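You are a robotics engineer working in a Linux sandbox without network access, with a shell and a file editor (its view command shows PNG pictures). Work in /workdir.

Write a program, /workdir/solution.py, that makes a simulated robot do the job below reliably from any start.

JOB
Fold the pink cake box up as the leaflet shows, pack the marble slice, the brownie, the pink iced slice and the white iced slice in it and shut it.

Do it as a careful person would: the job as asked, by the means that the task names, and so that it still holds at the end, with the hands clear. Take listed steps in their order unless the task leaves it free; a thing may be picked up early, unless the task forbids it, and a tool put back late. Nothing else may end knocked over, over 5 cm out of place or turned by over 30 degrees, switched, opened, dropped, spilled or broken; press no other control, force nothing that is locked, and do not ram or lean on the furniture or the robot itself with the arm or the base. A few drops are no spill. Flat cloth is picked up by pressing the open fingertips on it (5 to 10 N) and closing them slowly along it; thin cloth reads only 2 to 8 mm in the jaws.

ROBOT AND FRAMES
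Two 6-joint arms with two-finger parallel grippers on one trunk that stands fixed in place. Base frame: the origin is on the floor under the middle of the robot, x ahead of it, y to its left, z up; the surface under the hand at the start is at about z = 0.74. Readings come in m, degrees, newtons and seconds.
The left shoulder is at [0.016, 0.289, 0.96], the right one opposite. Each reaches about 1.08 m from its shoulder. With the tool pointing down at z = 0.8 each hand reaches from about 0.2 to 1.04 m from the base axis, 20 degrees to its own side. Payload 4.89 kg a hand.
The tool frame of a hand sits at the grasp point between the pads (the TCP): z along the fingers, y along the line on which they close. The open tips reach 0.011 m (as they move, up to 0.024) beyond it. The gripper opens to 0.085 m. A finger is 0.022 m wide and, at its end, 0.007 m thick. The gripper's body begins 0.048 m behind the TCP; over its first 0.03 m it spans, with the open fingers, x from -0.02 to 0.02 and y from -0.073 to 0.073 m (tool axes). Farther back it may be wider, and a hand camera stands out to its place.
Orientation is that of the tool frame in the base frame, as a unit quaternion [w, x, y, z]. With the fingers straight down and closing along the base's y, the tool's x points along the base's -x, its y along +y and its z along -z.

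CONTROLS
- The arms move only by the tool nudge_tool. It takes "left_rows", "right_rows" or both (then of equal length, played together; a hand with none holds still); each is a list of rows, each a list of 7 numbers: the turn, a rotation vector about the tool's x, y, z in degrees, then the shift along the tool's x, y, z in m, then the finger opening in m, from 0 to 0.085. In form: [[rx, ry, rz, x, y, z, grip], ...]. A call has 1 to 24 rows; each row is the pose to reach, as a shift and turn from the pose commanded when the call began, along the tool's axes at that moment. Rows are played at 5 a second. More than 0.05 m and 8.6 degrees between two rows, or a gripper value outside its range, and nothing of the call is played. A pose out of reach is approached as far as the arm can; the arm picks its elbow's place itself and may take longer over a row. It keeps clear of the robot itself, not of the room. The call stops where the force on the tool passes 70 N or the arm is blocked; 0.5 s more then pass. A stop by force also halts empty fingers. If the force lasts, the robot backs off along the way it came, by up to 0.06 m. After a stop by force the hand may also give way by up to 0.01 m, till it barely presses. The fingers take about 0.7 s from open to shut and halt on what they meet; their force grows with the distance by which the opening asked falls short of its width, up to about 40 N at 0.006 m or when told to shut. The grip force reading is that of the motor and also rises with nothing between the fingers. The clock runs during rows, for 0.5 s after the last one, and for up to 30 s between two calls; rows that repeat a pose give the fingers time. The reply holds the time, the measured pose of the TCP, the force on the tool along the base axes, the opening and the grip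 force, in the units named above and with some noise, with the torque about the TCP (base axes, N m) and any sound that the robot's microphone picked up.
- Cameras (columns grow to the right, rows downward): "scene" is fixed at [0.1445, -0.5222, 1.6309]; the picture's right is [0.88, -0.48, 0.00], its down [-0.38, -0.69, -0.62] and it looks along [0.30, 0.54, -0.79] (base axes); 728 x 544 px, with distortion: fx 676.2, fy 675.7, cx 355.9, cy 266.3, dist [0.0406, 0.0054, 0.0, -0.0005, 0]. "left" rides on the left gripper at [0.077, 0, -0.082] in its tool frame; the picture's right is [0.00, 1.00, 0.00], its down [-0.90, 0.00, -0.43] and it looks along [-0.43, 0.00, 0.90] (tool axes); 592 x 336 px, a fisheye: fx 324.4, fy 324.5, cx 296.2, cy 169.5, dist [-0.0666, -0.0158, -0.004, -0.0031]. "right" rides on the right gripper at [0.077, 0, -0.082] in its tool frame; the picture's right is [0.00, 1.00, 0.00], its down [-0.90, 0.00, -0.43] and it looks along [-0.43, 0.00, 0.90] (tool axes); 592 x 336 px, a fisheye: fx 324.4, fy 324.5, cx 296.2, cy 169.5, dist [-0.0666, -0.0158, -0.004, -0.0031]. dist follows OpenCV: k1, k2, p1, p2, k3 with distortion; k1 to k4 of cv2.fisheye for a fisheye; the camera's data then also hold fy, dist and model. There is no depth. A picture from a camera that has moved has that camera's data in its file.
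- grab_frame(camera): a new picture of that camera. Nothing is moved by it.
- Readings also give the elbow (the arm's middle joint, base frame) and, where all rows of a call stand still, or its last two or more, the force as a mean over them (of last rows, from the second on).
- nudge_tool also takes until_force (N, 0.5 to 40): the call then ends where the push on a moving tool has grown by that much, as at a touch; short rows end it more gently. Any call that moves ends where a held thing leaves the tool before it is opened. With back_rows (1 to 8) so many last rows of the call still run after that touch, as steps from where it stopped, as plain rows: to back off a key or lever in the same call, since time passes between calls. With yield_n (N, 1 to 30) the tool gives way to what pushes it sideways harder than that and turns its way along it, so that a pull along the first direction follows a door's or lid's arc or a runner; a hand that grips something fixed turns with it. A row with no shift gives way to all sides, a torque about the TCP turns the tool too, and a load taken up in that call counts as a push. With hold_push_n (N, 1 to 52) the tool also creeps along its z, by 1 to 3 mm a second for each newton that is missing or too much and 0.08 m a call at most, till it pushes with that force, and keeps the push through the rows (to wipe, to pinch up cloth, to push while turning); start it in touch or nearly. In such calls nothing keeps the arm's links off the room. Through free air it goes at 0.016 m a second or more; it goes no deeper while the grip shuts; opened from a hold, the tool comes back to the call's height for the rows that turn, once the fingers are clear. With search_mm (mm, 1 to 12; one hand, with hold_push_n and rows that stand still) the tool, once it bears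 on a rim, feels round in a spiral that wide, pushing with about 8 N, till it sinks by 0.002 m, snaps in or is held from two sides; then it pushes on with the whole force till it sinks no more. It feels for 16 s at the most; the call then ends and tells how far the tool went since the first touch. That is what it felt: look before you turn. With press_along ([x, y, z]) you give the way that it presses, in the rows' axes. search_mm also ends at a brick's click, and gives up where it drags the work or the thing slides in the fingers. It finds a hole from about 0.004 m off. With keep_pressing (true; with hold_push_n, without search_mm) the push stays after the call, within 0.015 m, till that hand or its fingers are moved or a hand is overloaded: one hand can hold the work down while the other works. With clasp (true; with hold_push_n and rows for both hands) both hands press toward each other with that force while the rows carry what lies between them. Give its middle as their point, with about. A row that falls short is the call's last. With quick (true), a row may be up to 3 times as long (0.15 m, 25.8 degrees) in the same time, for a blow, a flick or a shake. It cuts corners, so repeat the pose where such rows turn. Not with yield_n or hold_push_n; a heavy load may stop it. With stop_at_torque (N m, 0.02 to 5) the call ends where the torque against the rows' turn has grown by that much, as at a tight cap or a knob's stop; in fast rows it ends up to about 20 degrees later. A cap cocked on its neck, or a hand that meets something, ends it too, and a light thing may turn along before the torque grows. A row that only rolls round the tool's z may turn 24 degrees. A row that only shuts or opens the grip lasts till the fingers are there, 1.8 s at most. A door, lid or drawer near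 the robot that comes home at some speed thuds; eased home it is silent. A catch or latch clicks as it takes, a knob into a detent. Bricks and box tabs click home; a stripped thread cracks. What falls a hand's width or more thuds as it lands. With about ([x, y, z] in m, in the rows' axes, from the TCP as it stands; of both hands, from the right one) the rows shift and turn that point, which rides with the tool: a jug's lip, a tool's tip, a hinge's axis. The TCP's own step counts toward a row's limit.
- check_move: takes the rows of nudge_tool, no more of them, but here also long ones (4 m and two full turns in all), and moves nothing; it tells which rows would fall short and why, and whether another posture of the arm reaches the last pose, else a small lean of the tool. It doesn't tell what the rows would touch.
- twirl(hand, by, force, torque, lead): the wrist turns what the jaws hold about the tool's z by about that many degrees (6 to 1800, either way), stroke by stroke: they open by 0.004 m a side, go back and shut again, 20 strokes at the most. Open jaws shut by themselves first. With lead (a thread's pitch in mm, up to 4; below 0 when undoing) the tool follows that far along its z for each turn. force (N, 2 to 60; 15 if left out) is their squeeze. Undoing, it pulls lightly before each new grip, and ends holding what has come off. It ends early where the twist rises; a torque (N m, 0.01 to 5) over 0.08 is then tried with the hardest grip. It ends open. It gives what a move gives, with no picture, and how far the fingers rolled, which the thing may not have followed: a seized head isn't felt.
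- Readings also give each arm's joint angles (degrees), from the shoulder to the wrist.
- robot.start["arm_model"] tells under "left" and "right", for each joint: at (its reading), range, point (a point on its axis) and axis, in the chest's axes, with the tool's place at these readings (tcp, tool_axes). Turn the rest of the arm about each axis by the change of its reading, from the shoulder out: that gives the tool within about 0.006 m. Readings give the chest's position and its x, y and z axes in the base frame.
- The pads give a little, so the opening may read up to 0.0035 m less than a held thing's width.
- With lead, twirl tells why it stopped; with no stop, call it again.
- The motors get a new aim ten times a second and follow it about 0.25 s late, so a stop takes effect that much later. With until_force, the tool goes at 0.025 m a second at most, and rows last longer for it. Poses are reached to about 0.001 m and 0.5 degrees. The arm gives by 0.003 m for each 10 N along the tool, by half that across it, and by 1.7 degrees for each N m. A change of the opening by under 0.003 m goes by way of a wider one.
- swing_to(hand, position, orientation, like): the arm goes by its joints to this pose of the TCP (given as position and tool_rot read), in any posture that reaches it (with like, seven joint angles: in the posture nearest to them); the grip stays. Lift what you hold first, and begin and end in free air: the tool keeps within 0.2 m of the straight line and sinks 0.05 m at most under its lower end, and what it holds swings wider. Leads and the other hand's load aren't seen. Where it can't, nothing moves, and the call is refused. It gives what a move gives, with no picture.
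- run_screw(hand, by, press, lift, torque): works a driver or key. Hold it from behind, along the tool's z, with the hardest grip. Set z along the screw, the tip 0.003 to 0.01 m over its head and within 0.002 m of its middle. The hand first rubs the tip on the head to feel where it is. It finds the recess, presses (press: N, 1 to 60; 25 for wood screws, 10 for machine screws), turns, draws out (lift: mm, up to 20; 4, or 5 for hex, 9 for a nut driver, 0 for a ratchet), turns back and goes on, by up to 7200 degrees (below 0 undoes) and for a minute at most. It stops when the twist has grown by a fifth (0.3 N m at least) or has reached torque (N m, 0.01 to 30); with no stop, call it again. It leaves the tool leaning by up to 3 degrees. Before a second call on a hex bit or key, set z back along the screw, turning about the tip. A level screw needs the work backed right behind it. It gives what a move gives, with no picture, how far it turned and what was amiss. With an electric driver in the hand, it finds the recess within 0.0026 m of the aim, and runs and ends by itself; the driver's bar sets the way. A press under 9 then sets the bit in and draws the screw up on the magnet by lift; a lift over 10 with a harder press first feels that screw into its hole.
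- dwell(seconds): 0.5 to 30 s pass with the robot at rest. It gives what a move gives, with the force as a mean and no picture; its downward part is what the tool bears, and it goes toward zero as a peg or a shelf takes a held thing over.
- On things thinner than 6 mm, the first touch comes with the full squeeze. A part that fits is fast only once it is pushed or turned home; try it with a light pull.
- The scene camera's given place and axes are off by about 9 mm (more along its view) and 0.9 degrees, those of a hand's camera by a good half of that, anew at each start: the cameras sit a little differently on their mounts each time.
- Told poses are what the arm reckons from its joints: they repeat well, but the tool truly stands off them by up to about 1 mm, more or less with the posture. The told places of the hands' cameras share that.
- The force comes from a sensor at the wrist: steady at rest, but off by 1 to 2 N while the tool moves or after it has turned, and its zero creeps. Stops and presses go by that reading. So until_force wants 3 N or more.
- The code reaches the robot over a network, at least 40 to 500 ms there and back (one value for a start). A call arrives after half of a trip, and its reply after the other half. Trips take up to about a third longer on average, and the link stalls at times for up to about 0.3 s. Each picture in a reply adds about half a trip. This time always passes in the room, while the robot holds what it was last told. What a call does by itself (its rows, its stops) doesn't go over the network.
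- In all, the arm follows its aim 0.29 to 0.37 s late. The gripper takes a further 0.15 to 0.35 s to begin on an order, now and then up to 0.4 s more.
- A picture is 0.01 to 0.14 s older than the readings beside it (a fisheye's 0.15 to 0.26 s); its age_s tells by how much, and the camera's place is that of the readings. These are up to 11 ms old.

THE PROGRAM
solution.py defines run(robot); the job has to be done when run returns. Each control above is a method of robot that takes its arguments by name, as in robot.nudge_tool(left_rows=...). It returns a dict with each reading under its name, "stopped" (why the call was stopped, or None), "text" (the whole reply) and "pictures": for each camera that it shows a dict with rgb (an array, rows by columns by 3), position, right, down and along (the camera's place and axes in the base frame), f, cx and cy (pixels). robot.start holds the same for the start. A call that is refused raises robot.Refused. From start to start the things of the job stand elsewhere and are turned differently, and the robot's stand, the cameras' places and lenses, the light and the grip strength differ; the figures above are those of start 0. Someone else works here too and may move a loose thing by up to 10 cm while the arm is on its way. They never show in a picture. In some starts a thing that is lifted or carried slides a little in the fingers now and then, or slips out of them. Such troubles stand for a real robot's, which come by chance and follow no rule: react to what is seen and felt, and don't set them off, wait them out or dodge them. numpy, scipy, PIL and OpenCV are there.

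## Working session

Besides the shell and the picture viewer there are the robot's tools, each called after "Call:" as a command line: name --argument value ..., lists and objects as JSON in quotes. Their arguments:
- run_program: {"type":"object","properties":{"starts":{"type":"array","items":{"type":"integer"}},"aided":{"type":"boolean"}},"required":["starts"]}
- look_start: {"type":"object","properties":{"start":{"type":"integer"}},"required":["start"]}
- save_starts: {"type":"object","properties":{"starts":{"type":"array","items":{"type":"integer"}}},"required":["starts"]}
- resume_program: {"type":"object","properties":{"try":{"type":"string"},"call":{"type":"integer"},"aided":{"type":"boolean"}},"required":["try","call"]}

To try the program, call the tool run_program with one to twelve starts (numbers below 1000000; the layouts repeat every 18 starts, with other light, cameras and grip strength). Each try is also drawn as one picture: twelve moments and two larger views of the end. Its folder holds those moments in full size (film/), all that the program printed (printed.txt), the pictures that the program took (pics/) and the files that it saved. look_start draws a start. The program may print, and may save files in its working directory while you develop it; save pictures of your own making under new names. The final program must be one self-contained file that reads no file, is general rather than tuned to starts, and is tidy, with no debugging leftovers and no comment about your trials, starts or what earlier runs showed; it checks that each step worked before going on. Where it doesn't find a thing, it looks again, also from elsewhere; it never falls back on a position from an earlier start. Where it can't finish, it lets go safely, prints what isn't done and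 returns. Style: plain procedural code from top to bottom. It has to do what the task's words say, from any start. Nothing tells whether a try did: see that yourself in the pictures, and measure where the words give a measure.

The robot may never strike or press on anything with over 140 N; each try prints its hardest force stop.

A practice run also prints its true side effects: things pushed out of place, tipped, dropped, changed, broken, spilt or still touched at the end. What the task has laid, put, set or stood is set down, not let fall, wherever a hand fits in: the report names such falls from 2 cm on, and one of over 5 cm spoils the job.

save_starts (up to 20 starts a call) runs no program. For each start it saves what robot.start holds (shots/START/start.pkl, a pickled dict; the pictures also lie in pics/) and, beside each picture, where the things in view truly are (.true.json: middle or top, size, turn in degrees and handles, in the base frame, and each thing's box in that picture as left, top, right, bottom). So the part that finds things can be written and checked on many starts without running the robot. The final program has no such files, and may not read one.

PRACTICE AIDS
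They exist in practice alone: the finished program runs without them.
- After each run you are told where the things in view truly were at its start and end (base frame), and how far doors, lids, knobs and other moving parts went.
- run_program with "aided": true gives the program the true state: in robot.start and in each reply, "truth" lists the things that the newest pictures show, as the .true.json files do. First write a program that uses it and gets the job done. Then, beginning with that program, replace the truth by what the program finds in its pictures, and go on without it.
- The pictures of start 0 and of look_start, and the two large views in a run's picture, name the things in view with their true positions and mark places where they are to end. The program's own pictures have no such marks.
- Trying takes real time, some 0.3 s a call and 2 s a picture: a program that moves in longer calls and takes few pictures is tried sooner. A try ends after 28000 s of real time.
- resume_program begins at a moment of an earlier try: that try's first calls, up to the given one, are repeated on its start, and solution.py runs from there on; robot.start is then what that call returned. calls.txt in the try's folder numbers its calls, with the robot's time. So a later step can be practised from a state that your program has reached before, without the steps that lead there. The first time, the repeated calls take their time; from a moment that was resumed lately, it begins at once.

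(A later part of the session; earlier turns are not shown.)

View /workdir/runs/082_start56/film.png

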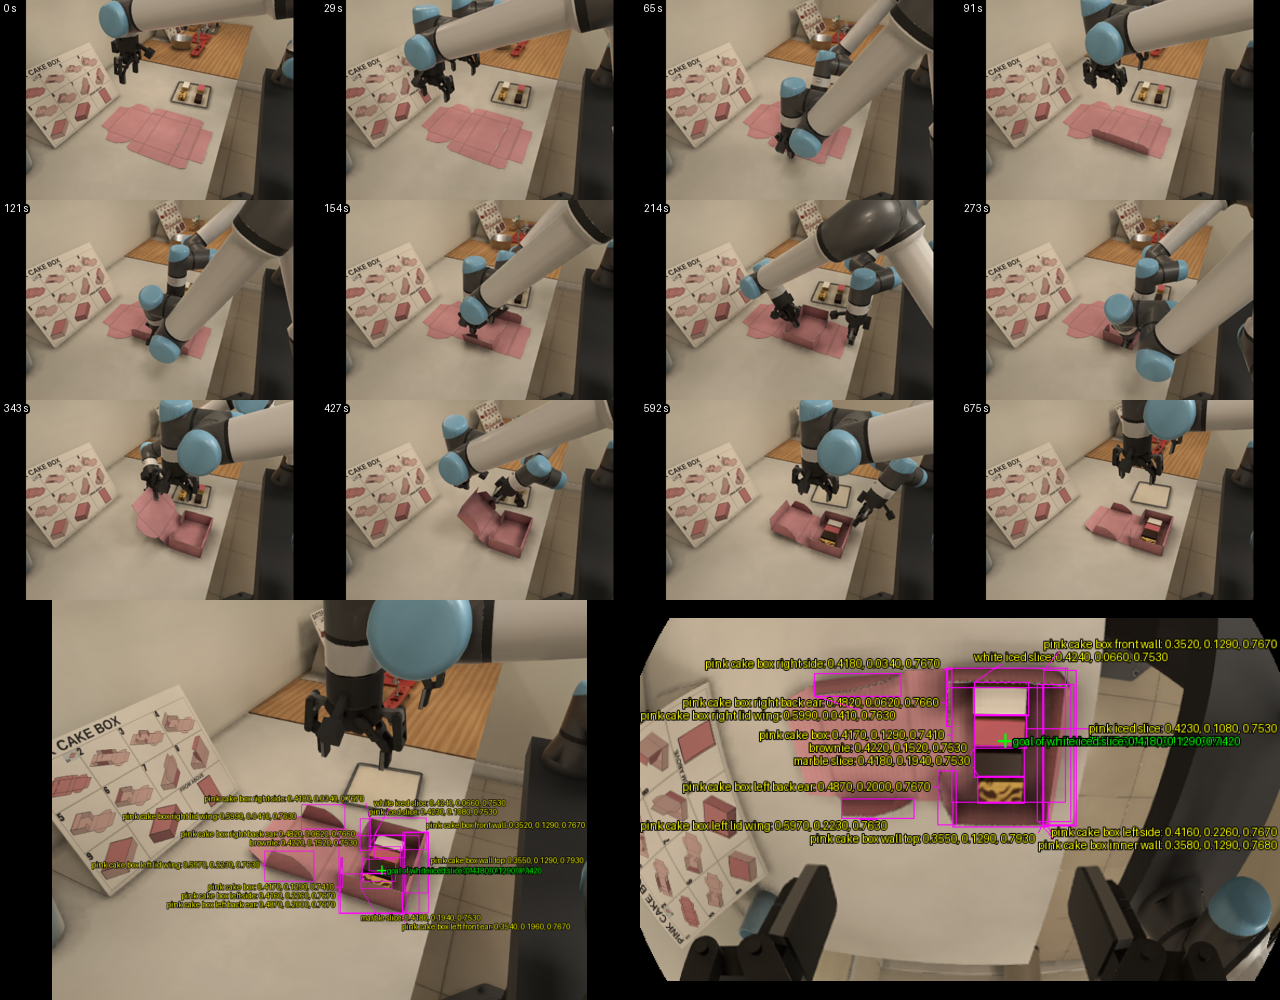

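```bash
cd /workdir/dev; cat pack.py main.py
```

```text
def grasping(place, height, grip=OPEN, lean=0):
    """The right hand over a slice, to close along its length. lean: degrees by which the wrist is away from the camera."""
    rot = turn(UP, (place[2] + 105) % 180 - 15) @ DOWN @ turn((0, 1, 0), lean)
    return np.array([*place[:2], TABLE + height]) - rot[:, 2] * tip_reach(grip), rot, grip


def hover_over(name):
    """Follows a slice until it is seen between the fingers, and gives its place. If it is not where it was seen last,
    looks round there, then over the tray, the box and the table about them."""
    tray, box, place = state["tray"], state["box"][:2], state["slices"].pop(name, None)
    spots = [tray, box - (0, 0.14), box, tray - (0, 0.12), tray + (0.12, 0), tray - (0.1, 0), box + (0.12, -0.14), tray] * 2
    for height in (0.075, 0.1, 0.125) * 4:
        for clearance in (0.19, height, height):
            if place is None:
                break
            view, = look_from(right=way_over("right", grasping(place, height), clearance))
            before, place = place, find_slice(view, name, place, 0.04)
            if place is None:
                spots.insert(0, before[:2])
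            elif np.hypot(*(place - before)[:2]) < 0.01 and abs(sin(place[2] - before[2])) < 0.2:
                return place
        x, y = spots.pop(0)
        view, = look_from(right=way_over("right", room_pose("right", x, y - 0.02, 0.22), 0.22))
        place = find_slice(view, name, (x, y), 0.14)
    raise Trouble(f"the {name} was not found")


def from_slices(points):
    """How far these points stay from the other slices."""
    gaps = [np.abs((points - other[:2]) @ turn(UP, other[2])[:2, :2]) - (SLICE_LENGTH / 2, SLICE_WIDTH / 2)
            for other in state["slices"].values()]
    return min((gap.max(axis=-1).min() for gap in gaps), default=1.0)


def ways_to_grip(place):
    """Spots and openings for taking a slice, by its ends or else by its sides; those with room for the hand first."""
    def room(way):
        spot, opening = way

        def around(out, across):
            corners = [(side * (opening / 2 + out), edge * across) for side in (-1, 1) for edge in (-1, 0, 1)]
            return spot[:2] + corners @ turn(UP, spot[2])[:2, :2].T

        walls = [from_walls(point) for point in around(0.015, 0.021)]
        return min(0.003, max(min(walls), -max(walls)), *(from_slices(around(out, TIP_HALF_WIDTH)) for out in (0, 0.01)))

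    ways = [(place + (*turn(UP, place[2] + spin)[:2, 1] * shift, spin, 0), opening) for spin, shift, opening in GRIPS]
    return sorted(ways, key=room, reverse=True)


def holds_slice():
    least = max(0.018, state["aim"]["right"][2])
    return state["reply"]["right_grip_force"] > 4 and least < measured_width("right") < SLICE_LENGTH + 0.008


def pick_slice(spot, opening):
    """Takes hold of a slice and lifts it. Tells whether it is held. Fingers that meet something close just above it;
    state["hang"] notes how far the slice may then reach below them."""
    state["hang"] = GRIP_HEIGHT
    go("right", grasping(spot, 0.075, opening))
    if not go("right", grasping(spot, GRIP_HEIGHT, opening), step=0.006, until_force=6):
        state["hang"] = tip_height(state["aim"]["right"]) + 0.002
    for size in (SLICE_LENGTH,) if opening > SLICE_LENGTH else (SLICE_WIDTH, SLICE_HEIGHT):
        if state["hang"] < 0.031 and not holds_slice():
            go("right", *[grasping(spot, state["hang"], size - SQUEEZE)] * 4)
    clear = OVER_WALL if from_walls(spot) < 0.05 else OVER_TRAY
    go("right", raised(state["aim"]["right"], clear + state["hang"]), step=0.015)
    return holds_slice()


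def set_down(pose):
    """Lowers the held slice toward the pose till it touches, and lets go. Tells whether it was held until then."""
    if holds_slice():
        go("right", raised(pose, 0.034 + state["hang"]), step=0.01, until_force=12)
    held = holds_slice()
    if held:
        go("right", pose, step=0.003, until_force=4)
        go("right", *[gripping(state["aim"]["right"], pose[2] + 0.008)] * 3)
    go("right", raised(state["aim"]["right"], 0.09), step=0.02)
    return held


def lay_on_tray(name, tumbled):
    """Lays the held slice on a clear spot of the tray. One that has tumbled and is held by its ends is set down with the
    hand leaning, so that it tips on to its next face."""
    grip, height = state["aim"]["right"][2], tip_height(state["aim"]["right"])
    spin, lean = (90, 0) if grip < SLICE_WIDTH else (0, TIPPING_LEAN * tumbled)
    under_hand = np.outer((0.09, 0.14), (sin(TIPPING_TURN), -cos(TIPPING_TURN))) * sin(lean)
    spot = max(state["spots"], key=lambda spot: (from_slices(spot[:2]) > 0.04, from_slices(spot[:2] + under_hand))).copy()
    spot[2] = TIPPING_TURN if lean else spot[2]
    turned = spot + (0, 0, spin, 0)
    go("right", grasping(turned, height, grip), grasping(turned, height, grip, lean))
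    set_down(grasping(turned, 0, grip, lean))
    state["slices"][name] = spot


def place_slice(v):
    """Carries the slice over the wall while the left hand watches the box. Tells whether it was set down on the floor."""
    def over(height, across=v):
        return tool("right", (0.003, across, height), grip=SLICE_LENGTH - SQUEEZE)

    low, high = OVER_TRAY + state["hang"], OVER_WALL + state["hang"]
    for aside in (0.14, 0.2, 0.17, 0.14):
        if box_stayed("left"):
            if from_walls(state["aim"]["right"][0]) > 0.05:
                go("right", over(low, -0.15), over(high, -0.135))
            go("right", over(high), step=0.03)
            if box_stayed("left"):
                return set_down(over(0.001))
        look_from(left=[watching("left", aside)])
    raise Trouble("the box is out of sight")


def lies_in_box(name, v):
    """Looks whether the slice lies upright in its place on the box's floor."""
    view, = look_from(right=way_over("right", tool("right", (0.003, v + 0.03, 0.12), grip=OPEN)))
    place = find_slice(view, name, in_room((0.003, v, 0)), 0.03)
    if place is None:
        return False
    state["slices"][name] = place
    return from_walls(place) < -0.02 and np.hypot(*place[:2] - in_room((0.003, v, 0))[:2]) < 0.015 and not place[3]


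def pack(name, v):
    """A slice goes into the box only upright and held by the middle of its ends; else it is first laid on the tray."""
    misses = 0
    for _ in range(12):
        bring_to_place()
        go("left", watching("left", 0.14))
        place = hover_over(name)
        spot, opening = ways_to_grip(place)[misses % len(GRIPS)]
        if not attempt(pick_slice, spot, opening):
            misses, state["slices"][name] = misses + 1, place
            if misses > 3 and from_walls(place) < -0.008:
                return
        elif place[3] or not np.array_equal(spot, place):
            misses = 0
            attempt(lay_on_tray, name, place[3])
        elif attempt(place_slice, v) and lies_in_box(name, v):
            return
    raise Trouble(f"the {name} is not in the box")


def let_go():
    """Sets down a slice that is still held, opens the fingers and draws both hands back, a hand that pins the box last."""
    if state["packing"] and holds_slice():
        set_down(shifted(state["aim"]["right"], -UP * tip_height(state["aim"]["right"])))
    for hand in sorted(HANDS, key=lambda hand: (measured_width(hand) < CARD / 2, -tip_height(state["aim"][hand]))):
        with suppress(Blocked):
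            release(hand, float(np.clip(measured_width(hand) + 0.008, 0.02, OPEN)))
            go(hand, raised(state["aim"][hand], 0.2))


def attempt(step, *arguments):
    """Gives what the step gives, or None if a hand was blocked on the way."""
    try:
        return step(*arguments)
    except Blocked:
        let_go()


def angles_of(name):
    return ANGLES[name.removeprefix("left ").removeprefix("right ")]


def in_place(name):
    _, low, high = angles_of(name)
    return low <= state["bend"][name] <= high


def fold(names, step, *arguments):
    """Repeats a folding step, each time with more over-folding, until its panels are seen to stand as they should."""
    extras = [0, 8, 16]
    while astray := [name for name in names if not in_place(name)]:
        if not extras:
            raise Trouble(f"the {' and '.join(astray)} did not stay in place")
        attempt(step, *arguments, extras.pop(0))
        inspect({name: angles_of(name)[0] for name in names})


def find_things():
    find_blank()
    for x, y in ((0.45, -0.26), (0.45, -0.38), (0.36, -0.2), (0.58, -0.2)):
        view, = look_from(right=[room_pose("right", x, y, 0.28)])
        places = {name: find_slice(view, name, (x, y + 0.05), 0.22) for name in SLICES}
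        state["slices"] = {name: place for name, place in places.items() if place is not None}
        if len(state["slices"]) >= 3:
            state["spots"] = list(state["slices"].values())
            state["tray"] = np.mean(state["spots"], axis=0)[:2]
            return
    raise Trouble("the slices were not found")


def make_room():
    """Slides the blank to lie square, wholly on the table and clear of the leaflet and the tray."""
    views = calibrate()
    turned = state["spots"][0][2]
    y = max(0.14, state["tray"][1] + TRAY_HALF_LENGTH * abs(sin(turned)) + TRAY_HALF_WIDTH * abs(cos(turned)) + 0.195)
    feet = [foot for foot in (find_leaflet(view, y) for view in views) if foot]
    if not feet:
        raise Trouble("the leaflet's foot was not found")
    state["place"] = np.array([np.median(feet) - FLAP_HINGE - FLAP - 0.05, y, 0.0])
    inspect()
    bring_to_place((0.012, 0.015, 4))


def lock_front():
    """Once the front wall has locked, it holds the sides and the front ears square."""
    held = [*FRONT[1:], *[hand + part for hand in HANDS for part in (" side", " front ear")]]
    for _ in range(4):
        if attempt(fold_front):
            state["bend"].update(dict.fromkeys(held, 90.0))
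            state["fixed"] = set(held)
            inspect({"front wall": 90})
            if in_place("front wall"):
                state["bend"]["front wall"] = 90.0
                state["fixed"].add("front wall")
                return
        state["fixed"] = set()
        inspect(dict(zip(FRONT, (40, 35, 60))))
    raise Trouble("the front wall did not lock")


def fold_box():
    for hand in HANDS:
        fold([hand + " side"], fold_side, hand)
    for hand in HANDS:
        fold([hand + " front ear", hand + " back ear"], fold_ears, hand)
    lock_front()
    state["fixed"] |= {hand + " back ear" for hand in HANDS}
    state["place"][0] = NEAR
    fold(["back wall"], raise_back)
    for hand in HANDS:
        fold([hand + " wing"], fold_wing, hand)
    fold(["flap"], fold_flap)


def pack_box():
    state["packing"] = True
    for name, v in zip(SLICES, (0.0645, 0.0215, -0.0215, -0.0645)):
        pack(name, v)
    state["packing"] = False
    inspect()


def shut_box():
    for _ in range(3):
        if state["bend"]["lid"] < 50:
            for hand in HANDS:
                fold([hand + " wing"], square_wing, hand)
        attempt(shut_lid)
        inspect({"back wall": 88, "lid": 92, "flap": 87})
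        if state["bend"]["back wall"] + state["bend"]["lid"] > 174 and state["bend"]["back wall"] > 82:
            if min(state["bend"][hand + " wing"] for hand in HANDS) < 60:
                raise Trouble("a wing of the lid stands outside the box")
            return
    raise Trouble("the lid did not stay shut")


def run(robot):
    begin(robot)
    steps = [("find the box and the slices", find_things), ("make room for the box", make_room), ("fold the box", fold_box),
             ("pack the slices", pack_box), ("shut the box", shut_box)]
    try:
        while steps:
            steps[0][1]()
            steps.pop(0)
    except (Trouble, robot.Refused) as trouble:
        print(f"Stopped: {trouble}. Not done: {', '.join(words for words, _ in steps)}.")
        with suppress(Trouble, robot.Refused):
            let_go()
```

```bash
cd /workdir/dev; cat fold.py
```

```text
def release(hand, opening=0.045):
    opened = gripping(state["aim"][hand], opening)
    go(hand, *[opened] * 3, backed(opened, 0.07))


def pinch(hand, pose):
    """Closes the jaws on the card, if the other hand sees that the box has not been moved. Tells whether they hold it."""
    ready = gripping(pose, 0.045)
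    go(hand, *way_over(hand, backed(ready, 0.07), 0.22))
    if not box_stayed(OTHER[hand]):
        return False
    go(hand, ready, *[pose] * 4)
    if CARD / 2 < measured_width(hand) < 0.012:
        return True
    release(hand)
    return False


def pinching_front(v=-0.03, height=0.022):
    return tool("right", (-HALF_DEPTH + WALL_TOP / 2, v, height))


def carry_box():
    """Draws the box to its place by the locked front wall."""
    if pinch("right", pinching_front()):
        state["box"] = state["place"].copy()
        go("right", pinching_front(), step=0.015)
        release("right")


def slide_blank():
    """Both hands press on the blank and carry it along the table to its place."""
    spots = {"left": (0.185, 0.112), "right": (0.01, -0.05)}
    move(**{hand: way_over(hand, pressing_pose(hand, spots[hand], gap=0.14), 0.14) for hand in HANDS})
    if not box_stayed("left"):
        return
    move(**{hand: [pressing_pose(hand, spots[hand], gap=0.002)] for hand in HANDS})
    move(push=14, **{hand: [state["aim"][hand]] * 5 for hand in HANDS})
    start, change, ways = state["box"], state["place"] - state["box"], {hand: [] for hand in HANDS}
    steps = int(np.clip((np.hypot(*change[:2]) + abs(change[2]) * 0.003) / 0.006, 1, 24))
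    for k in range(1, steps + 1):
        state["box"] = start + change * k / steps
        for hand in HANDS:
            place, rot, grip = pressing_pose(hand, spots[hand])
            ways[hand].append((np.array([*place[:2], state["aim"][hand][0][2]]), rot, grip))
    move(push=14, **ways)


def bring_to_place(leeway=(0.02, 0.02, 8)):
    for _ in range(6):
        if (np.abs(state["box"] - state["place"]) < leeway).all():
            return
        attempt(carry_box if "front wall" in state["fixed"] else slide_blank)
        inspect()
    raise Trouble("the box could not be brought to its place")


def hold(hand, place, force=HOLD_FORCE):
    """Pins the box to the table at place(), while the other hand watches that the box has not been moved."""
    for _ in range(4):
        bring_to_place()
        pose = place()
        go(hand, *way_over(hand, raised(pose, 0.09), 0.2 if state["bend"]["back wall"] > 15 else 0.09))
        if box_stayed(OTHER[hand]):
            go(hand, shifted(pose, UP * 0.012), pose)
            press_down(hand, force)
            if box_stayed(OTHER[hand]):
                return
        inspect()
    raise Trouble("the box could not be held")


def hold_flat(hand, spot, lean):
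    hold(hand, lambda: pressing_pose(hand, spot, None, lean, 0.001))


def take(hand, place):
    for _ in range(4):
        bring_to_place()
        if pinch(hand, place()):
            return
        inspect()
    raise Trouble("the box could not be taken hold of")


def peel(hand, hinge, out, length, yaw=None):
    """Raises a flat panel by friction: the fingertip is pushed against its edge and follows the edge's arc."""
    hinge, out = np.array([*hinge, 0.0]), np.array([*out, 0.0])
    lean = -out[:2] * 1.5
    beside = hinge + out * (length + TIP_HALF_WIDTH + 0.005)
    go(hand, *way_over(hand, tool(hand, beside + UP * 0.003, yaw, lean), 0.04))
    go(hand, tool(hand, beside - UP * 0.003, yaw, lean), step=0.001, until_force=3.5)
    go(hand, shifted(state["aim"][hand], -UP * 0.0003))
    press(hand, -out, 10)
    felt = (in_box(measured(hand)[0] + measured(hand)[1][:, 2] * tip_reach(0)) - hinge) @ out - length - TIP_HALF_WIDTH + 0.0005
    state["box"] = state["box"] + box_axes() @ out * np.clip(felt, -0.004, 0.004)
    start, radius = state["aim"][hand], length - 0.0035
    go(hand, *[shifted(start, box_axes() @ (out * radius * (cos(a) - 1) + UP * radius * sin(a)))
               for a in (3, 7, 12, 20, 28, 36, 45)])
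    clear = hinge + out * (length + TIP_HALF_WIDTH + 0.0085)
    go(hand, tool(hand, clear + UP * 0.032, yaw), tool(hand, clear + UP * 0.004, yaw))


def crease(hand, name, hinge, out, length, angle, seconds):
    """Pushes a panel over to angle with the fingers' narrow side, holds it there and lets it back."""
    def at(a):
        if a <= 90:
            reach, height = length * cos(a), max(0.004, length * sin(a) - 0.012 + 0.005 * a / 90)
        else:
            reach, height = (length - 0.007) * cos(a), (length - 0.007) * sin(a) + 0.002 * sin(a - 90)
        return tool(hand, (*np.array(hinge) + np.array(out) * (reach + TIP_HALF_WIDTH), height))

    start = max(15, state["bend"][name] - 25)
    if start > 15:
        go(hand, *way_over(hand, at(start)))
    else:
        peel(hand, hinge, out, length)
    go(hand, *[at(a) for a in np.linspace(start, angle, int((angle - start) / 11) + 2)])
    wait(seconds)
    go(hand, *[at(a) for a in np.linspace(angle, 70, 5)[1:]], raised(at(60), length + 0.023))


def fold_side(hand, extra):
    s = SIDE[hand]
    hold_flat(OTHER[hand], (0, -s * 0.04), (0, -s * 25))
    crease(hand, hand + " side", (0, s * HALF_WIDTH), (0, s), WALL, 142 + extra, 6)


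def fold_ear(hand, end, angle, seconds):
    """Swings an ear in, past its place, and lets it back. end: 1 at the back, -1 at the front. The finger slides up on
    the way, which keeps the ear's tip off the floor."""
    s = SIDE[hand]

    def at(a, height=None):
        height = height or np.interp(a, (30, 105), (0.022, 0.036))
        hinge = np.array([end * EAR_HINGE, s * (HALF_WIDTH + np.interp(a, (90, 150), (0.003, 0.009))), height])
        along, outer = np.array([end * cos(a), -s * sin(a), 0]), np.array([end * sin(a), s * cos(a), 0])
        radius = np.interp(a, (0, 90, 150), (0.048, 0.036, 0.038))
        return tool(hand, hinge + along * radius + outer * (TIP_HALF_WIDTH * abs(cos(a)) + 0.016 * abs(sin(a))))

    go(hand, *way_over(hand, at(-18), 0.08), *[at(a) for a in (*np.linspace(0, 75, 6), *np.linspace(90, angle, 5))])
    wait(seconds)
    go(hand, *[at(a, 0.037) for a in np.linspace(angle, 60, 7)[1:]], raised(at(60, 0.037), 0.08))


def fold_ears(hand, extra):
    s = SIDE[hand]
    hold_flat(OTHER[hand], (0, -s * 0.04), (0, -s * 25))
    for name, angle, seconds in (("front", 154, 1), ("back", 163, 3)):
        if not in_place(f"{hand} {name} ear"):
            fold_ear(hand, END[name], angle + extra / 2, seconds + extra / 4)
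    outside, upright = (tool(hand, (0, s * (HALF_WIDTH + TIP_HALF_WIDTH + gap), 0.036)) for gap in (0.03, 0.002))
    go(hand, *way_over(hand, outside, 0.08), upright, upright, outside)


def way(angle):
    """Direction of a front panel that has been raised by this angle."""
    return np.array([-cos(angle), 0, sin(angle)])


def on_inner_wall(wall, bend, distance):
    return (np.array([-HALF_DEPTH, 0, CARD / 2]) + way(wall) * WALL + way(wall + bend / 2) * WALL_TOP
            + way(wall + bend) * distance + way(wall + bend - 90) * CARD / 2)


def leading_finger(spot, normal, spin, lean, grip=0.05):
    """The right hand's finger that is to go inside stands over spot, with its nearest corner in the plane there."""
    axes = box_axes().T @ tool("right", spot, 180 - spin, (lean, 0))[1]
    stand_off = TIP_HALF_WIDTH * abs(axes[:, 0] @ normal) + PAD / 2 * abs(axes[:, 1] @ normal)
    return tool("right", spot + normal * stand_off + axes[:, 1] * (grip + PAD) / 2, 180 - spin, (lean, 0), grip)


def on_edge(wall, bend, depth, lean=0):
    return leading_finger(on_inner_wall(wall, bend, INNER_WALL) - way(90 + lean) * depth, way(lean), 0, lean)


def on_face(wall, bend, distance, spin=90, lean=-12, grip=0.05):
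    return leading_finger(on_inner_wall(wall, bend, distance), way(wall + bend - 90), spin, lean, grip)


def come_to_front(pose):
    """The right hand comes to stand over the pose from the side, low enough to pass under the other arm's elbow."""
    above = raised(pose, 0.05)
    go("right", *way_over("right", shifted(above, box_axes() @ (0, -0.12, 0)), 0.13), above)


def roll(*stages):
    """Takes the right hand through these stages one at a time, so that its jaws keep up."""
    for wall, bend, distance, lean, grip in stages:
        go("right", *[on_face(wall, bend, distance, 90, lean, grip)] * 2)


def raise_front():
    """Creases the inner wall, shovels the fingers in under it and pushes near the crease, which raises the front wall."""
    ready = shifted(on_edge(0, 12, 0.01), box_axes() @ way(0) * 0.009)
    come_to_front(gripping(ready, 0.0))
    if sum(state["bend"][name] for name in FRONT) < 20:
        peel("right", (-HALF_DEPTH - WALL - WALL_TOP / 2, 0.0), (-1, 0), INNER_WALL + WALL_TOP / 2, 180)
    go("right", *[ready] * 4)
    go("right", *[on_edge(*a) for a in ((0, 12, 0.01), (1, 20, 0.012), (2, 30, 0.014), (4, 41, 0.015), (7, 53, 0.016),
                                        (10, 65, 0.017), (12, 76, 0.018))], step=0.007)
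    go("right", on_edge(8, 64, 0.025, -16), on_edge(8, 56, 0.031, -28))
    go("right", *[on_face(*a) for a in ((18, 60, 0.021, 0, -24), (27, 62, 0.02, 0, -18), (36, 63, 0.02, 0))], step=0.006)
    go("right", *[on_face(*a) for a in ((43, 64, 0.02, 25), (50, 65, 0.02, 55), (57, 67, 0.021))], step=0.006)
    go("right", *[on_face(*a) for a in ((63, 70, 0.021), (68, 77, 0.022), (71, 87, 0.025))], step=0.005)
    roll((73, 98, 0.03, -12, 0.046), (75, 108, 0.034, -10, 0.04))


def pick_up_front():
    """For a front wall that has sprung back half way: the outer finger raises it while the inner one stays over it."""
    come_to_front(on_face(32, 38, 0.034))
    stages = ((52, 75, 0.02, -20), (55, 100, 0.03, -29), (65, 99, 0.031, -27), (73, 99, 0.032, -21), (76, 107, 0.035, -14))
    go("right", *[on_face(wall, bend, distance, 90, lean, 0.038) for wall, bend, distance, lean in stages], step=0.005)


def roll_front():
    """Rolls the inner wall down over the ears and pinches it to the front wall. Tells whether the jaws hold both."""
    roll((78, 116, 0.035, -8, 0.036), (85, 124, 0.036, -4, 0.033), (89, 135, 0.036, 0, 0.0295), (89, 150, 0.036, 0, 0.0225),
         (89, 165, 0.035, 0, 0.0145))
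    go("right", *[pinching_front(0, 0.013)] * 4)
    return 0.004 < measured_width("right") < 0.011


def latch_front():
    """The left hand presses on the wall's top while the right pinches and lets go, till the tabs click into their slots."""
    shut = pinching_front(0, 0.013)
    top = shifted(pressing_pose("left", (-HALF_DEPTH + 0.003, 0.078), 0, (0, 32)), UP * (WALL + 0.006))
    go("left", raised(state["aim"]["left"], 0.07), tool("left", (0.01, 0.085, 0.08), -45, (8, 30)), shifted(top, UP * 0.015), top)
    press_down("left", 12)
    go("right", *[gripping(state["aim"]["right"], 0.01)] * 3)
    for force in (24, 14, 32, 8):
        with suppress(Blocked):
            go("right", gripping(shut, 0.01))
            press_down("left", force)
            go("right", *[shut] * 3)
            press_down("left", 46)
            go("right", *[gripping(shut, 0.025)] * 3)
            if state["heard"].count("click") >= 2:
                return


def fold_front():
    """Tells whether the front wall was heard to lock."""
    state["heard"] = ""
    hold_flat("left", (0.042, 0), (32, 0))
    if state["bend"]["front wall"] > 27:
        pick_up_front()
    else:
        raise_front()
    if roll_front():
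        latch_front()
    if "click" not in state["heard"]:
        let_go()
        return False
    go("left", raised(state["aim"]["left"], 0.08), tool("left", (0, 0.17, 0.11)))
    return True


def on_panel(name, tip, rot, angles=None):
    """Pose of shut fingers that is given in the flat blank and has moved with a panel. angles: if not as they are now."""
    turned, shift = panel_frames(state["box"], {**state["bend"], **(angles or {})})[name]
    return turned @ (tip - rot[:, 2] * tip_reach(0)) + shift, turned @ rot, 0.0


def pinching(hand, name, spot, slant, angles=None):
    """The jaws reach in over the flap's edge and close on a panel. slant: degrees of the wrist toward the hand's side."""
    s = SIDE[hand]
    across, inward = np.array([-sin(slant), s * cos(slant), 0]), -np.array([cos(slant), s * sin(slant), 0])
    return on_panel(name, np.array([*spot, 0]), np.column_stack([across, np.cross(inward, across), inward]), angles)


def raise_back(extra):
    """The right hand tips the box by its front wall till the left can take the lid's corner and swing the back wall up."""
    def tipped(degrees):
        pivot, rot = in_room((-HALF_DEPTH, 0, 0)), turn(box_axes()[:, 1], -degrees)
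        place, axes, grip = pinching_front()
        return pivot + rot @ (place - pivot), rot @ axes, grip

    def corner(back):
        return pinching("left", "lid", (0.205, 0.052), 58, {"back wall": back, "lid": 0})

    take("right", pinching_front)
    tip = np.linspace(0, max(0.0, 24 - 0.6 * state["bend"]["back wall"]), 5)
    go("right", *map(tipped, tip))
    ready = gripping(corner(36), 0.065)
    go("left", *way_over("left", backed(ready, 0.075), 0.2), ready)
    go("right", *map(tipped, tip[::-1]))
    go("left", *[corner(36)] * 4)
    go("left", *map(corner, np.linspace(36, 90, 10)))
    wait(5 + extra)
    go("left", *map(corner, np.linspace(90, 45, 8)))
    release("left")
    release("right")


def push_over(hand, name, hinge, length, rot, angle, seconds):
    """The fingers get under the edge of a panel that hangs on the lid, push it over to angle and let it back."""
    def toward(a):
        return np.cross(UP, axis) * cos(a) + UP * sin(a)

    def at(a):
        lean = np.clip(90 - a, 0, 35)
        corner = length * toward(a) - np.interp(a, (55, 90), (0.014, 0.008)) * toward(max(a, 55)) + CARD * toward(a - 90)
        return on_panel("lid", (*hinge, 0) + corner + TIP_HALF_WIDTH * toward(-lean), turn(axis, -lean) @ rot @ DOWN)

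    axis, start = PANELS[name]["axis"], state["bend"][name] - 20
    go(hand, *way_over(hand, shifted(at(start), box_axes() @ toward(0) * 0.025), 0.22), at(start))
    go(hand, *map(at, np.linspace(start, angle, 20)))
    wait(seconds)
    go(hand, *map(at, np.linspace(angle, 55, 8)), backed(at(55), 0.04))


def fold_wing(hand, extra):
    s, holder = SIDE[hand], OTHER[hand]
    take(holder, lambda: pinching(holder, "lid", (0.221, -s * 0.045), 49))
    push_over(hand, hand + " wing", (0.196, s * LID_HALF_WIDTH), WING, turn(UP, -90 * s), 163 + extra / 2, 5 + extra / 2)
    release(holder)


def on_wing(hand, angle=None):
    """The jaws reach in over the edge of the wing on the hand's side. angle: the wing's, if not as it is now."""
    name, s = hand + " wing", SIDE[hand]
    return on_panel(name, np.array([0.17, s * (LID_HALF_WIDTH + 0.014), 0]), turn((1, 0, 0), -90 * s) @ DOWN,
                    angle and {name: angle})


def fold_flap(extra):
    """The flap is creased only lightly: its spring against the front wall keeps the lid shut."""
    take("right", lambda: on_wing("right"))
    go("right", on_wing("right", 78))
    push_over("left", "flap", (FLAP_HINGE, -0.02), FLAP, turn((-1, 0, 0), 22), 126 + extra, 2)
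    go("right", on_wing("right", max(state["bend"]["right wing"], 95)))
    release("right")


def square_wing(hand, extra):
    """Turns a wing that has been bent outward back in, so that it will pass inside the wall."""
    take(hand, lambda: on_wing(hand))
    go(hand, *[on_wing(hand, angle) for angle in (90, 106 + extra, 106 + extra, 97)])
    release(hand)


def shut_lid():
    """The right hand pins the front wall. The left pushes the lid up from behind, hooks the flap in with one finger while
    the other bears on the lid, and presses the lid home."""
    def rising(slope):
        return way(180 - slope)

    def corner(back, lid):
        return np.array([HALF_DEPTH, 0.03, CARD / 2]) + rising(back) * WALL + rising(back + lid) * LID

    def on_lid(back, lid, distance, lean, spin=90, grip=0.0):
        """The rear fingertip's foremost edge touches the lid so far below the flap's crease."""
        normal = rising(back + lid - 90)
        spot = corner(back, lid) - rising(back + lid) * distance + normal * CARD / 2
        if grip:
            return tool("left", spot + rising(180 - lean) * grip / 2, None, (lean, 0), grip)
        edge, tilt = TIP_HALF_WIDTH * cos(spin) + PAD * sin(spin), 180 - back - lid - lean
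        return tool("left", spot + (normal * abs(sin(tilt)) - rising(back + lid) * cos(tilt)) * edge, -spin, (lean, 0))

    def behind(back, lid):
        if back + lid > 90:
            return on_lid(back, lid, 0.012, (back + lid - 90) * 0.8, 0)
        return tool("left", corner(back, lid) + (TIP_HALF_WIDTH + 0.001, 0, -0.012), 0)

    def tucking(back, lid, flap, grip=0.048, distance=0.024):
        rear = np.sqrt(grip ** 2 - (distance * sin(flap)) ** 2) - distance * cos(flap)
        return on_lid(back, lid, rear, 180 - back - lid - np.degrees(np.arcsin(distance * sin(flap) / grip)), 90, grip)

    hold("right", lambda: tool("right", (-HALF_DEPTH - 0.0055, -0.045, WALL + CARD + 0.002), 0, (-22, -12)), 20)
    start, rest = min(state["bend"]["back wall"], 60) - 12, np.clip(state["bend"]["lid"], 0, 50)
    go("left", *way_over("left", behind(start, rest), 0.22))
    go("left", *[behind(back, rest) for back in np.linspace(start, 90, 8)])
    go("left", *[behind(90, lid) for lid in np.linspace(rest, 50, 7)[1:]])
    go("left", *[on_lid(90, 50, 0.012, 40, spin) for spin in (30, 60, 90)])
    go("left", *[on_lid(90, 50, 0.028, 38, 90, 0.048)] * 3)
    go("left", *[tucking(*a) for a in ((89, 52, 55), (88, 54, 72), (86, 57, 88))], step=0.01)
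    go("left", *[tucking(*a) for a in ((85, 61, 100), (84, 66, 108), (84, 72, 109))], step=0.01)
    go("left", tucking(84, 81, 107), step=0.006)
    go("left", *[on_lid(87, 77, 0.046, lean, 90, 0.06) for lean in (-12, -6, 0, 6, 12)])
    go("left", *[on_lid(*a, 0.046, 15, 90, 0.06) for a in ((88, 82), (89, 87), (90, 92))], step=0.004)
    wait(3)
    go("left", raised(state["aim"]["left"], 0.12))
```

```bash
cd /workdir/dev; cat look.py; cat res.py; cat dbg.py; ls ../runs/082_start56/pics/*.png | tail -32 | xargs -n1 basename | tr '\n' ' '
```

```text
def picture(hand):
    return view_of(hand, state["robot"].grab_frame(camera=hand)["pictures"][hand])


def look_from(**ways):
    """Takes the hands along their ways, lets them settle and gives their cameras' views."""
    with suppress(Blocked):
        move(**ways)
    wait(0.5)
    for hand in ways:
        if np.linalg.norm(measured(hand)[0] - state["aim"][hand][0]) > 0.0015:
            state["aim"][hand] = (measured(hand)[0], *state["aim"][hand][1:])
    return [picture(hand) for hand in ways]


def watching(hand, aside=0.0):
    """Pose from which the hand's camera sees the whole box."""
    return tool(hand, (0.05, SIDE[hand] * (0.1 + aside), 0.25), None, (0, SIDE[hand] * (11 + 100 * aside)), OPEN)


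def match_box(views, expected=None, turns=(0,)):
    """Brings the model up to date, both from where it was and by a wide search, and keeps the better. expected: the
    angles that the last step should have given its panels; the old ones are tried too if these leave pink uncovered.
    Tells whether the box was made out."""
    def fitted(angles, stray, wide):
        state["box"], state["bend"] = box, {**bend, **angles}
        if wide:
            search_box(views, unsure, turns)
        agreeing = fit_box(views, {**loose, **unsure})
        state["box"][2] = (state["box"][2] + 180) % 360 - 180
        return agreeing * (max(map(stray_pink, views)) < stray), state["box"], state["bend"]

    box, bend, unsure = state["box"], state["bend"], dict.fromkeys(expected or (), 30.0)
    loose = {name: 4.0 for name, angle in bend.items() if angle > 5 and name not in state["fixed"]}
    for guess in ((expected, 0.04), ({}, 0.04), (expected, 0.15), ({}, 0.15)) if expected else (({}, 0.15),):
        agreeing, state["box"], state["bend"] = max(fitted(*guess, False), fitted(*guess, True), key=lambda fit: fit[0])
        if agreeing > 45 * len(views):
            return True
    state["box"], state["bend"] = box, bend
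    return False


def inspect(expected=None):
    """Both hands rise and look at the box."""
    for aside in (0.0, 0.1, 0.05):
        views = look_from(**{hand: way_over(hand, watching(hand, aside), 0.2) for hand in HANDS})
        if match_box(views, expected, (0,) if aside == 0 else (0, -40, 40)):
            return
    raise Trouble("the box is out of sight")


def box_stayed(hand):
    """Looks with a watching hand whether the box is still where it was. One view may mislead: an alarm counts only
    once, if the box has been inspected and found in the same place since."""
    def alike(a, b):
        return np.linalg.norm((a - b) / (0.004, 0.004, 2.5)) < 1

    before, bend = state["box"], dict(state["bend"])
    state["fixed"], fixed = set(PANELS), state["fixed"]
    reading = state["box"] if match_box([picture(hand)]) else np.zeros(3)
    stayed = alike(reading, before) or any(alike(before, place) and alike(reading, alarm) for place, alarm in state["alarms"])
    state.update(bend=bend, fixed=fixed, box=before if stayed else state["box"])
    if not stayed:
        state["alarms"].append((before, reading))
    return stayed


def find_blank():
    for x, y in ((0.5, 0.24), (0.45, 0.08), (0.55, 0.38), (0.62, 0.15)):
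        views = look_from(left=[room_pose("left", x, y, 0.3)], right=[room_pose("right", 0.45, -0.26, 0.28)])
        state["box"] = np.array([x - 0.06, y - 0.06, 0.0])
        if match_box(views[:1], turns=range(0, 360, 40)):
            return
    raise Trouble("the blank was not found")


def calibrate():
    """Learns how the hand cameras sit on their mounts, from views of the flat blank from several sides."""
    views = []
    for u, height, yaw in ((0.0, 0.17, 0), (-0.05, 0.2, 90), (0.11, 0.17, 140), (0.18, 0.2, 90), (0.05, 0.27, 90)):
        x, y, _ = in_room((u, 0, 0))
        views += look_from(**{hand: [room_pose(hand, x, y + SIDE[hand] * 0.11, height, -SIDE[hand] * yaw)] for hand in HANDS})
    match_box(views)
    if fit_box(views, {}, True) < 60 * len(views):
        raise Trouble("the blank's outline was not made out")
    return views
"""res.py 'plan' run:call ... builds a solution.py that carries on from saved states (development only)."""
import sys,pickle,base64,os
S={}
for a in sys.argv[2:]:
    run,n=a.split(':'); n=int(n); t=float([l for l in open(f'/workdir/runs/{run}/calls.txt') if l.split()[0]==str(n)][0].split()[1])
    st=pickle.load(open(f'/workdir/runs/{run}/state_{n:03d}.pkl','rb')); st['heard']=''; S[t]=(n,st)
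plan='\n'.join('        '+l for l in sys.argv[1].split('\n'))
open('/workdir/dev/_res.py','w').write(f'''
import base64
def run(robot):
    S = pickle.loads(base64.b64decode({base64.b64encode(pickle.dumps(S))!r}))
    n, st = S[min(S, key=lambda t: abs(t - robot.start['clock']))]; CALLS[0] = n
    state.clear(); state.update(alarms=[], packing=False); state.update(st); state['robot'] = Wrap(robot); wait(0.5)
    try:
{plan}
    except Trouble as trouble:
        print('Not done:', trouble)
''')
os.system('cd /workdir/dev; ./b.sh dbg.py _res.py')


import sys, pickle
MOCK = False
TR, CALLS, LOG = {}, [0], []
def ab(n):
    n = n.replace('pink cake box ', '').replace('lid wing', 'wing').replace('lid flap', 'flap')
    return ''.join(w[0] for w in n.split()) if ' ' in n else n
def log(*a):
    if not MOCK:
        with open('log.txt', 'a') as f: f.write(' '.join(str(x) for x in a).replace(', ', ',') + '\n')
def where():
    f, names = sys._getframe(2), []
    while f:
        if f.f_code.co_name not in ('go', 'move', 'g', 'wait', 'run', 'real_run', 'press', 'picture', '<listcomp>', 'look_from', 'fold', 'attempt', 'fold_box', 'pack_box', 'wrapped') and f.f_globals is globals(): names.append(f.f_code.co_name)
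        f = f.f_back
    return '/'.join(names[::-1][-2:])
LAST = {}
def truth_line(r, all_=False):
    s = ''
    for t in sorted(r.get('truth') or [], key=lambda t: t['name']):
        TR[t['name']] = t; n = t['name']
        if 'now' in t: v = '%.0f' % (t['now'] + 0.01)
        elif 'centre' in t and 'leaflet' not in n and 'crock' not in n:
            v = '%s/%.0f/t%.0f' % (np.round(in_box(np.array(t['centre'])) * 1000).astype(int).tolist(), (t['yaw'] + 180 - state['box'][2]) % 180 - 90, t['tilt'])
        else: continue
        key = v if 'now' in t else (tuple(t['centre']), t['yaw'], t['tilt'])
        if LAST.get(n, '0') != key: s += ' %s=%s' % ('box' if n == 'pink cake box' else ab(n), v)
        LAST[n] = key
    return s
class Wrap:
    def __init__(s, robot): s.robot = robot
    def __getattr__(s, k):
        f = getattr(s.robot, k)
        if k not in ('nudge_tool', 'dwell', 'grab_frame'): return f
        def g(**a):
            CALLS[0] += 1; w = where()
            if MOCK: s.robot.tag = w
            r = f(**a)
            if MOCK: return r
            t = '%d %s' % (CALLS[0], w)
            if k == 'grab_frame': t += ' pic ' + a['camera']
            else:
                t += ' t%.0f%s' % (r['clock'], ' STOP(%s)' % r['stopped'][11:90].replace('(right hand)','').replace('(left hand)','')[:50] if r['stopped'] else '')
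                for h in HANDS:
                    F = box_axes().T @ np.array(r[h + '_ft_force'])
                    if h + '_rows' in a:
                        q = r[h + '_tool_rot']; R = Rotation.from_quat([*q[1:], q[0]]).as_matrix(); gw = r[h + '_gripper_width']
                        t += ' %s%s g%.1f' % (h[0].upper(), np.round(in_box(np.array(r[h + '_position']) + R[:, 2] * tip_reach(min(gw, 0.085))) * 1000, 1).tolist(), gw * 1000)
                        if r[h + '_grip_force'] > 3 and gw > 0.002: t += '/%.0fN' % r[h + '_grip_force']
                    if np.abs(F).max() > 2.5: t += ' F%s%s' % (h[0], np.round(F).astype(int).tolist())
                if r['right_grip_force'] > 3 and r['right_gripper_width'] > 0.03:
                    q = r['right_tool_rot']; R = Rotation.from_quat([*q[1:], q[0]]).as_matrix()
                    for T in r.get('truth') or []:
                        d = R.T @ (np.array(T.get('centre', [9, 9, 9])) - r['right_position'])
                        if T['name'] in SLICES and np.linalg.norm(d) < 0.04: t += ' HELD%s' % np.round(d * 1000).astype(int).tolist()
                t += ''.join(' <%s>' % l[:70] for l in r['text'].split('\n') if l and not l.startswith(('clock', 'left', 'right', 'chest', 'truth', 'stops so far', 'stopped')) and 'as was asked' not in l)
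            log(t + ' |' + truth_line(r))
            return r
        return g
def traced(name, after):
    f = globals()[name]
    def wrapped(*a, **k):
        r = f(*a, **k); after(r, *a, **k); return r
    globals()[name] = wrapped
def after_match(r, views, unsure=(), turns=None):
    unsure = unsure or ()
    T = {ab(n): t['now'] for n, t in TR.items() if 'now' in t}
    e = np.round(in_box(np.array(TR['pink cake box']['centre']))[:2] * 1000, 1).tolist() if 'pink cake box' in TR else ''
    log('   MATCH', len(views), r, FITS[-2:], np.round(state['box'], 4).tolist(), 'true at', e, ' '.join('%s=%.0f(%s)' % (ab(n), a, '%.0f' % T[ab(n)] if ab(n) in T else '?') for n, a in state['bend'].items() if abs(a) > 1 or n in unsure) if len(views) > 1 else '')
def after_slice(r, view, name, near, reach):
    T = TR.get(name)
    log('   SLICE', name, reach, None if r is None else np.round(r, 3).tolist(), 'err', np.round(np.r_[(r[:2] - T['centre'][:2]) * 1000, (r[2] - T['yaw']) % 180 - 90], 1).tolist() if T and r is not None else '')
def after_inspect(r, *a):
    if not MOCK:
        pickle.dump({k: v for k, v in state.items() if k not in ('robot', 'reply')}, open('state_%03d.pkl' % CALLS[0], 'wb')); log('   SAVED', CALLS[0])
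FITS = []
traced('fit_box', lambda r, *a: FITS.append(r)); traced('match_box', after_match); traced('find_slice', after_slice); traced('inspect', after_inspect)
real_run = run
def run(robot):
    real_run(Wrap(robot))
255_right.png 261_left.png 264_left.png 271_right.png 276_right.png 281_left.png 284_left.png 285_left.png 288_left.png 296_right.png 300_right.png 305_left.png 309_left.png 316_right.png 320_right.png 326_left.png 329_left.png 336_right.png 339_left.png 340_right.png 342_left.png 346_left.png 354_left.png 355_right.png 357_left.png 360_left.png 369_left.png 370_right.png 372_left.png 375_left.png 384_left.png 385_right.png 
```

```bash
cd /workdir; sed -n '190,272p' runs/082_start56/calls.txt | awk '{printf "%s:%s:%s  ", $1,$2,substr($4,1,1)}'; echo; ls runs/082_start56/pics/*.png | xargs -n1 basename | tr '\n' ' '; ls runs/082_start56 runs/082_start56/film; cat > dev/mont.py <<'E'
import sys,cv2,numpy as np
run=sys.argv[1]; ims=[]
for n in sys.argv[2:]:
    im=cv2.imread(f'/workdir/runs/{run}/pics/{n}.png'); im=cv2.resize(im,(592,336)); cv2.putText(im,n,(5,20),0,0.7,(0,255,255),2); ims.append(im)
while len(ims)%3: ims.append(np.zeros_like(ims[0]))
cv2.imwrite('/workdir/w/m.png',np.vstack([np.hstack(ims[i:i+3]) for i in range(0,len(ims),3)]))
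E
python3 dev/mont.py 082_start56 276_right 281_left 336_right 339_left 340_right 342_left 346_left 354_left 355_right 357_left 360_left 369_left
```

```text
190:385.3:n  191:391.0:d  192:394.1:n  193:396.6:n  194:399.7:n  195:400.9:d  196:401.1:g  197:401.4:g  198:405.8:n  199:406.0:g  200:409.5:n  201:410.8:n  202:414.9:n  203:419.8:n  204:422.5:d  205:425.8:n  206:427.3:n  207:430.1:n  208:433.9:n  209:435.2:d  210:435.4:g  211:435.8:g  212:438.1:n  213:441.8:n  214:443.0:d  215:443.2:g  216:445.4:n  217:448.9:n  218:450.6:n  219:452.2:n  220:452.4:g  221:455.8:n  222:458.0:n  223:458.2:g  224:460.9:n  225:464.8:n  226:466.7:n  227:468.6:n  228:470.8:n  229:472.0:d  230:472.2:g  231:473.6:n  232:477.5:n  233:478.8:d  234:479.0:g  235:481.6:n  236:485.1:n  237:487.6:n  238:489.2:n  239:489.4:g  240:490.9:n  241:492.1:d  242:492.3:g  243:492.7:g  244:496.2:n  245:498.3:n  246:498.5:g  247:501.3:n  248:505.1:n  249:507.0:n  250:508.9:n  251:511.2:n  252:512.4:d  253:512.6:g  254:513.9:n  255:517.8:n  256:519.0:d  257:519.2:g  258:521.2:n  259:524.7:n  260:527.1:n  261:528.6:n  262:528.8:g  263:532.2:n  264:533.9:n  265:534.1:g  266:536.9:n  267:540.5:n  268:542.2:n  269:544.1:n  270:545.5:n  271:546.7:d  272:546.9:g  
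000_left.png 000_right.png 000_scene.png 003_left.png 004_right.png 008_right.png 012_left.png 013_right.png 017_left.png 018_right.png 021_left.png 022_right.png 026_left.png 027_right.png 030_left.png 032_right.png 036_left.png 037_right.png 039_left.png 047_left.png 048_right.png 050_left.png 054_left.png 071_left.png 072_right.png 074_right.png 078_right.png 094_left.png 095_right.png 097_left.png 101_left.png 114_left.png 115_right.png 117_right.png 121_right.png 133_left.png 134_right.png 137_right.png 140_right.png 179_left.png 180_right.png 182_left.png 189_left.png 190_right.png 192_left.png 207_left.png 208_right.png 210_left.png 221_left.png 222_right.png 224_right.png 234_left.png 235_right.png 238_left.png 250_left.png 251_right.png 255_right.png 261_left.png 264_left.png 271_right.png 276_right.png 281_left.png 284_left.png 285_left.png 288_left.png 296_right.png 300_right.png 305_left.png 309_left.png 316_right.png 320_right.png 326_left.png 329_left.png 336_right.png 339_left.png 340_right.png 342_left.png 346_left.png 354_left.png 355_right.png 357_left.png 360_left.png 369_left.png 370_right.png 372_left.png 375_left.png 384_left.png 385_right.png runs/082_start56:
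calls.txt
film
film.png
pics
printed.txt
solution.py

runs/082_start56/film:
00_0s.png
01_29s.png
02_65s.png
03_91s.png
04_121s.png
05_154s.png
06_214s.png
07_273s.png
08_343s.png
09_427s.png
10_592s.png
11_675s.png
```

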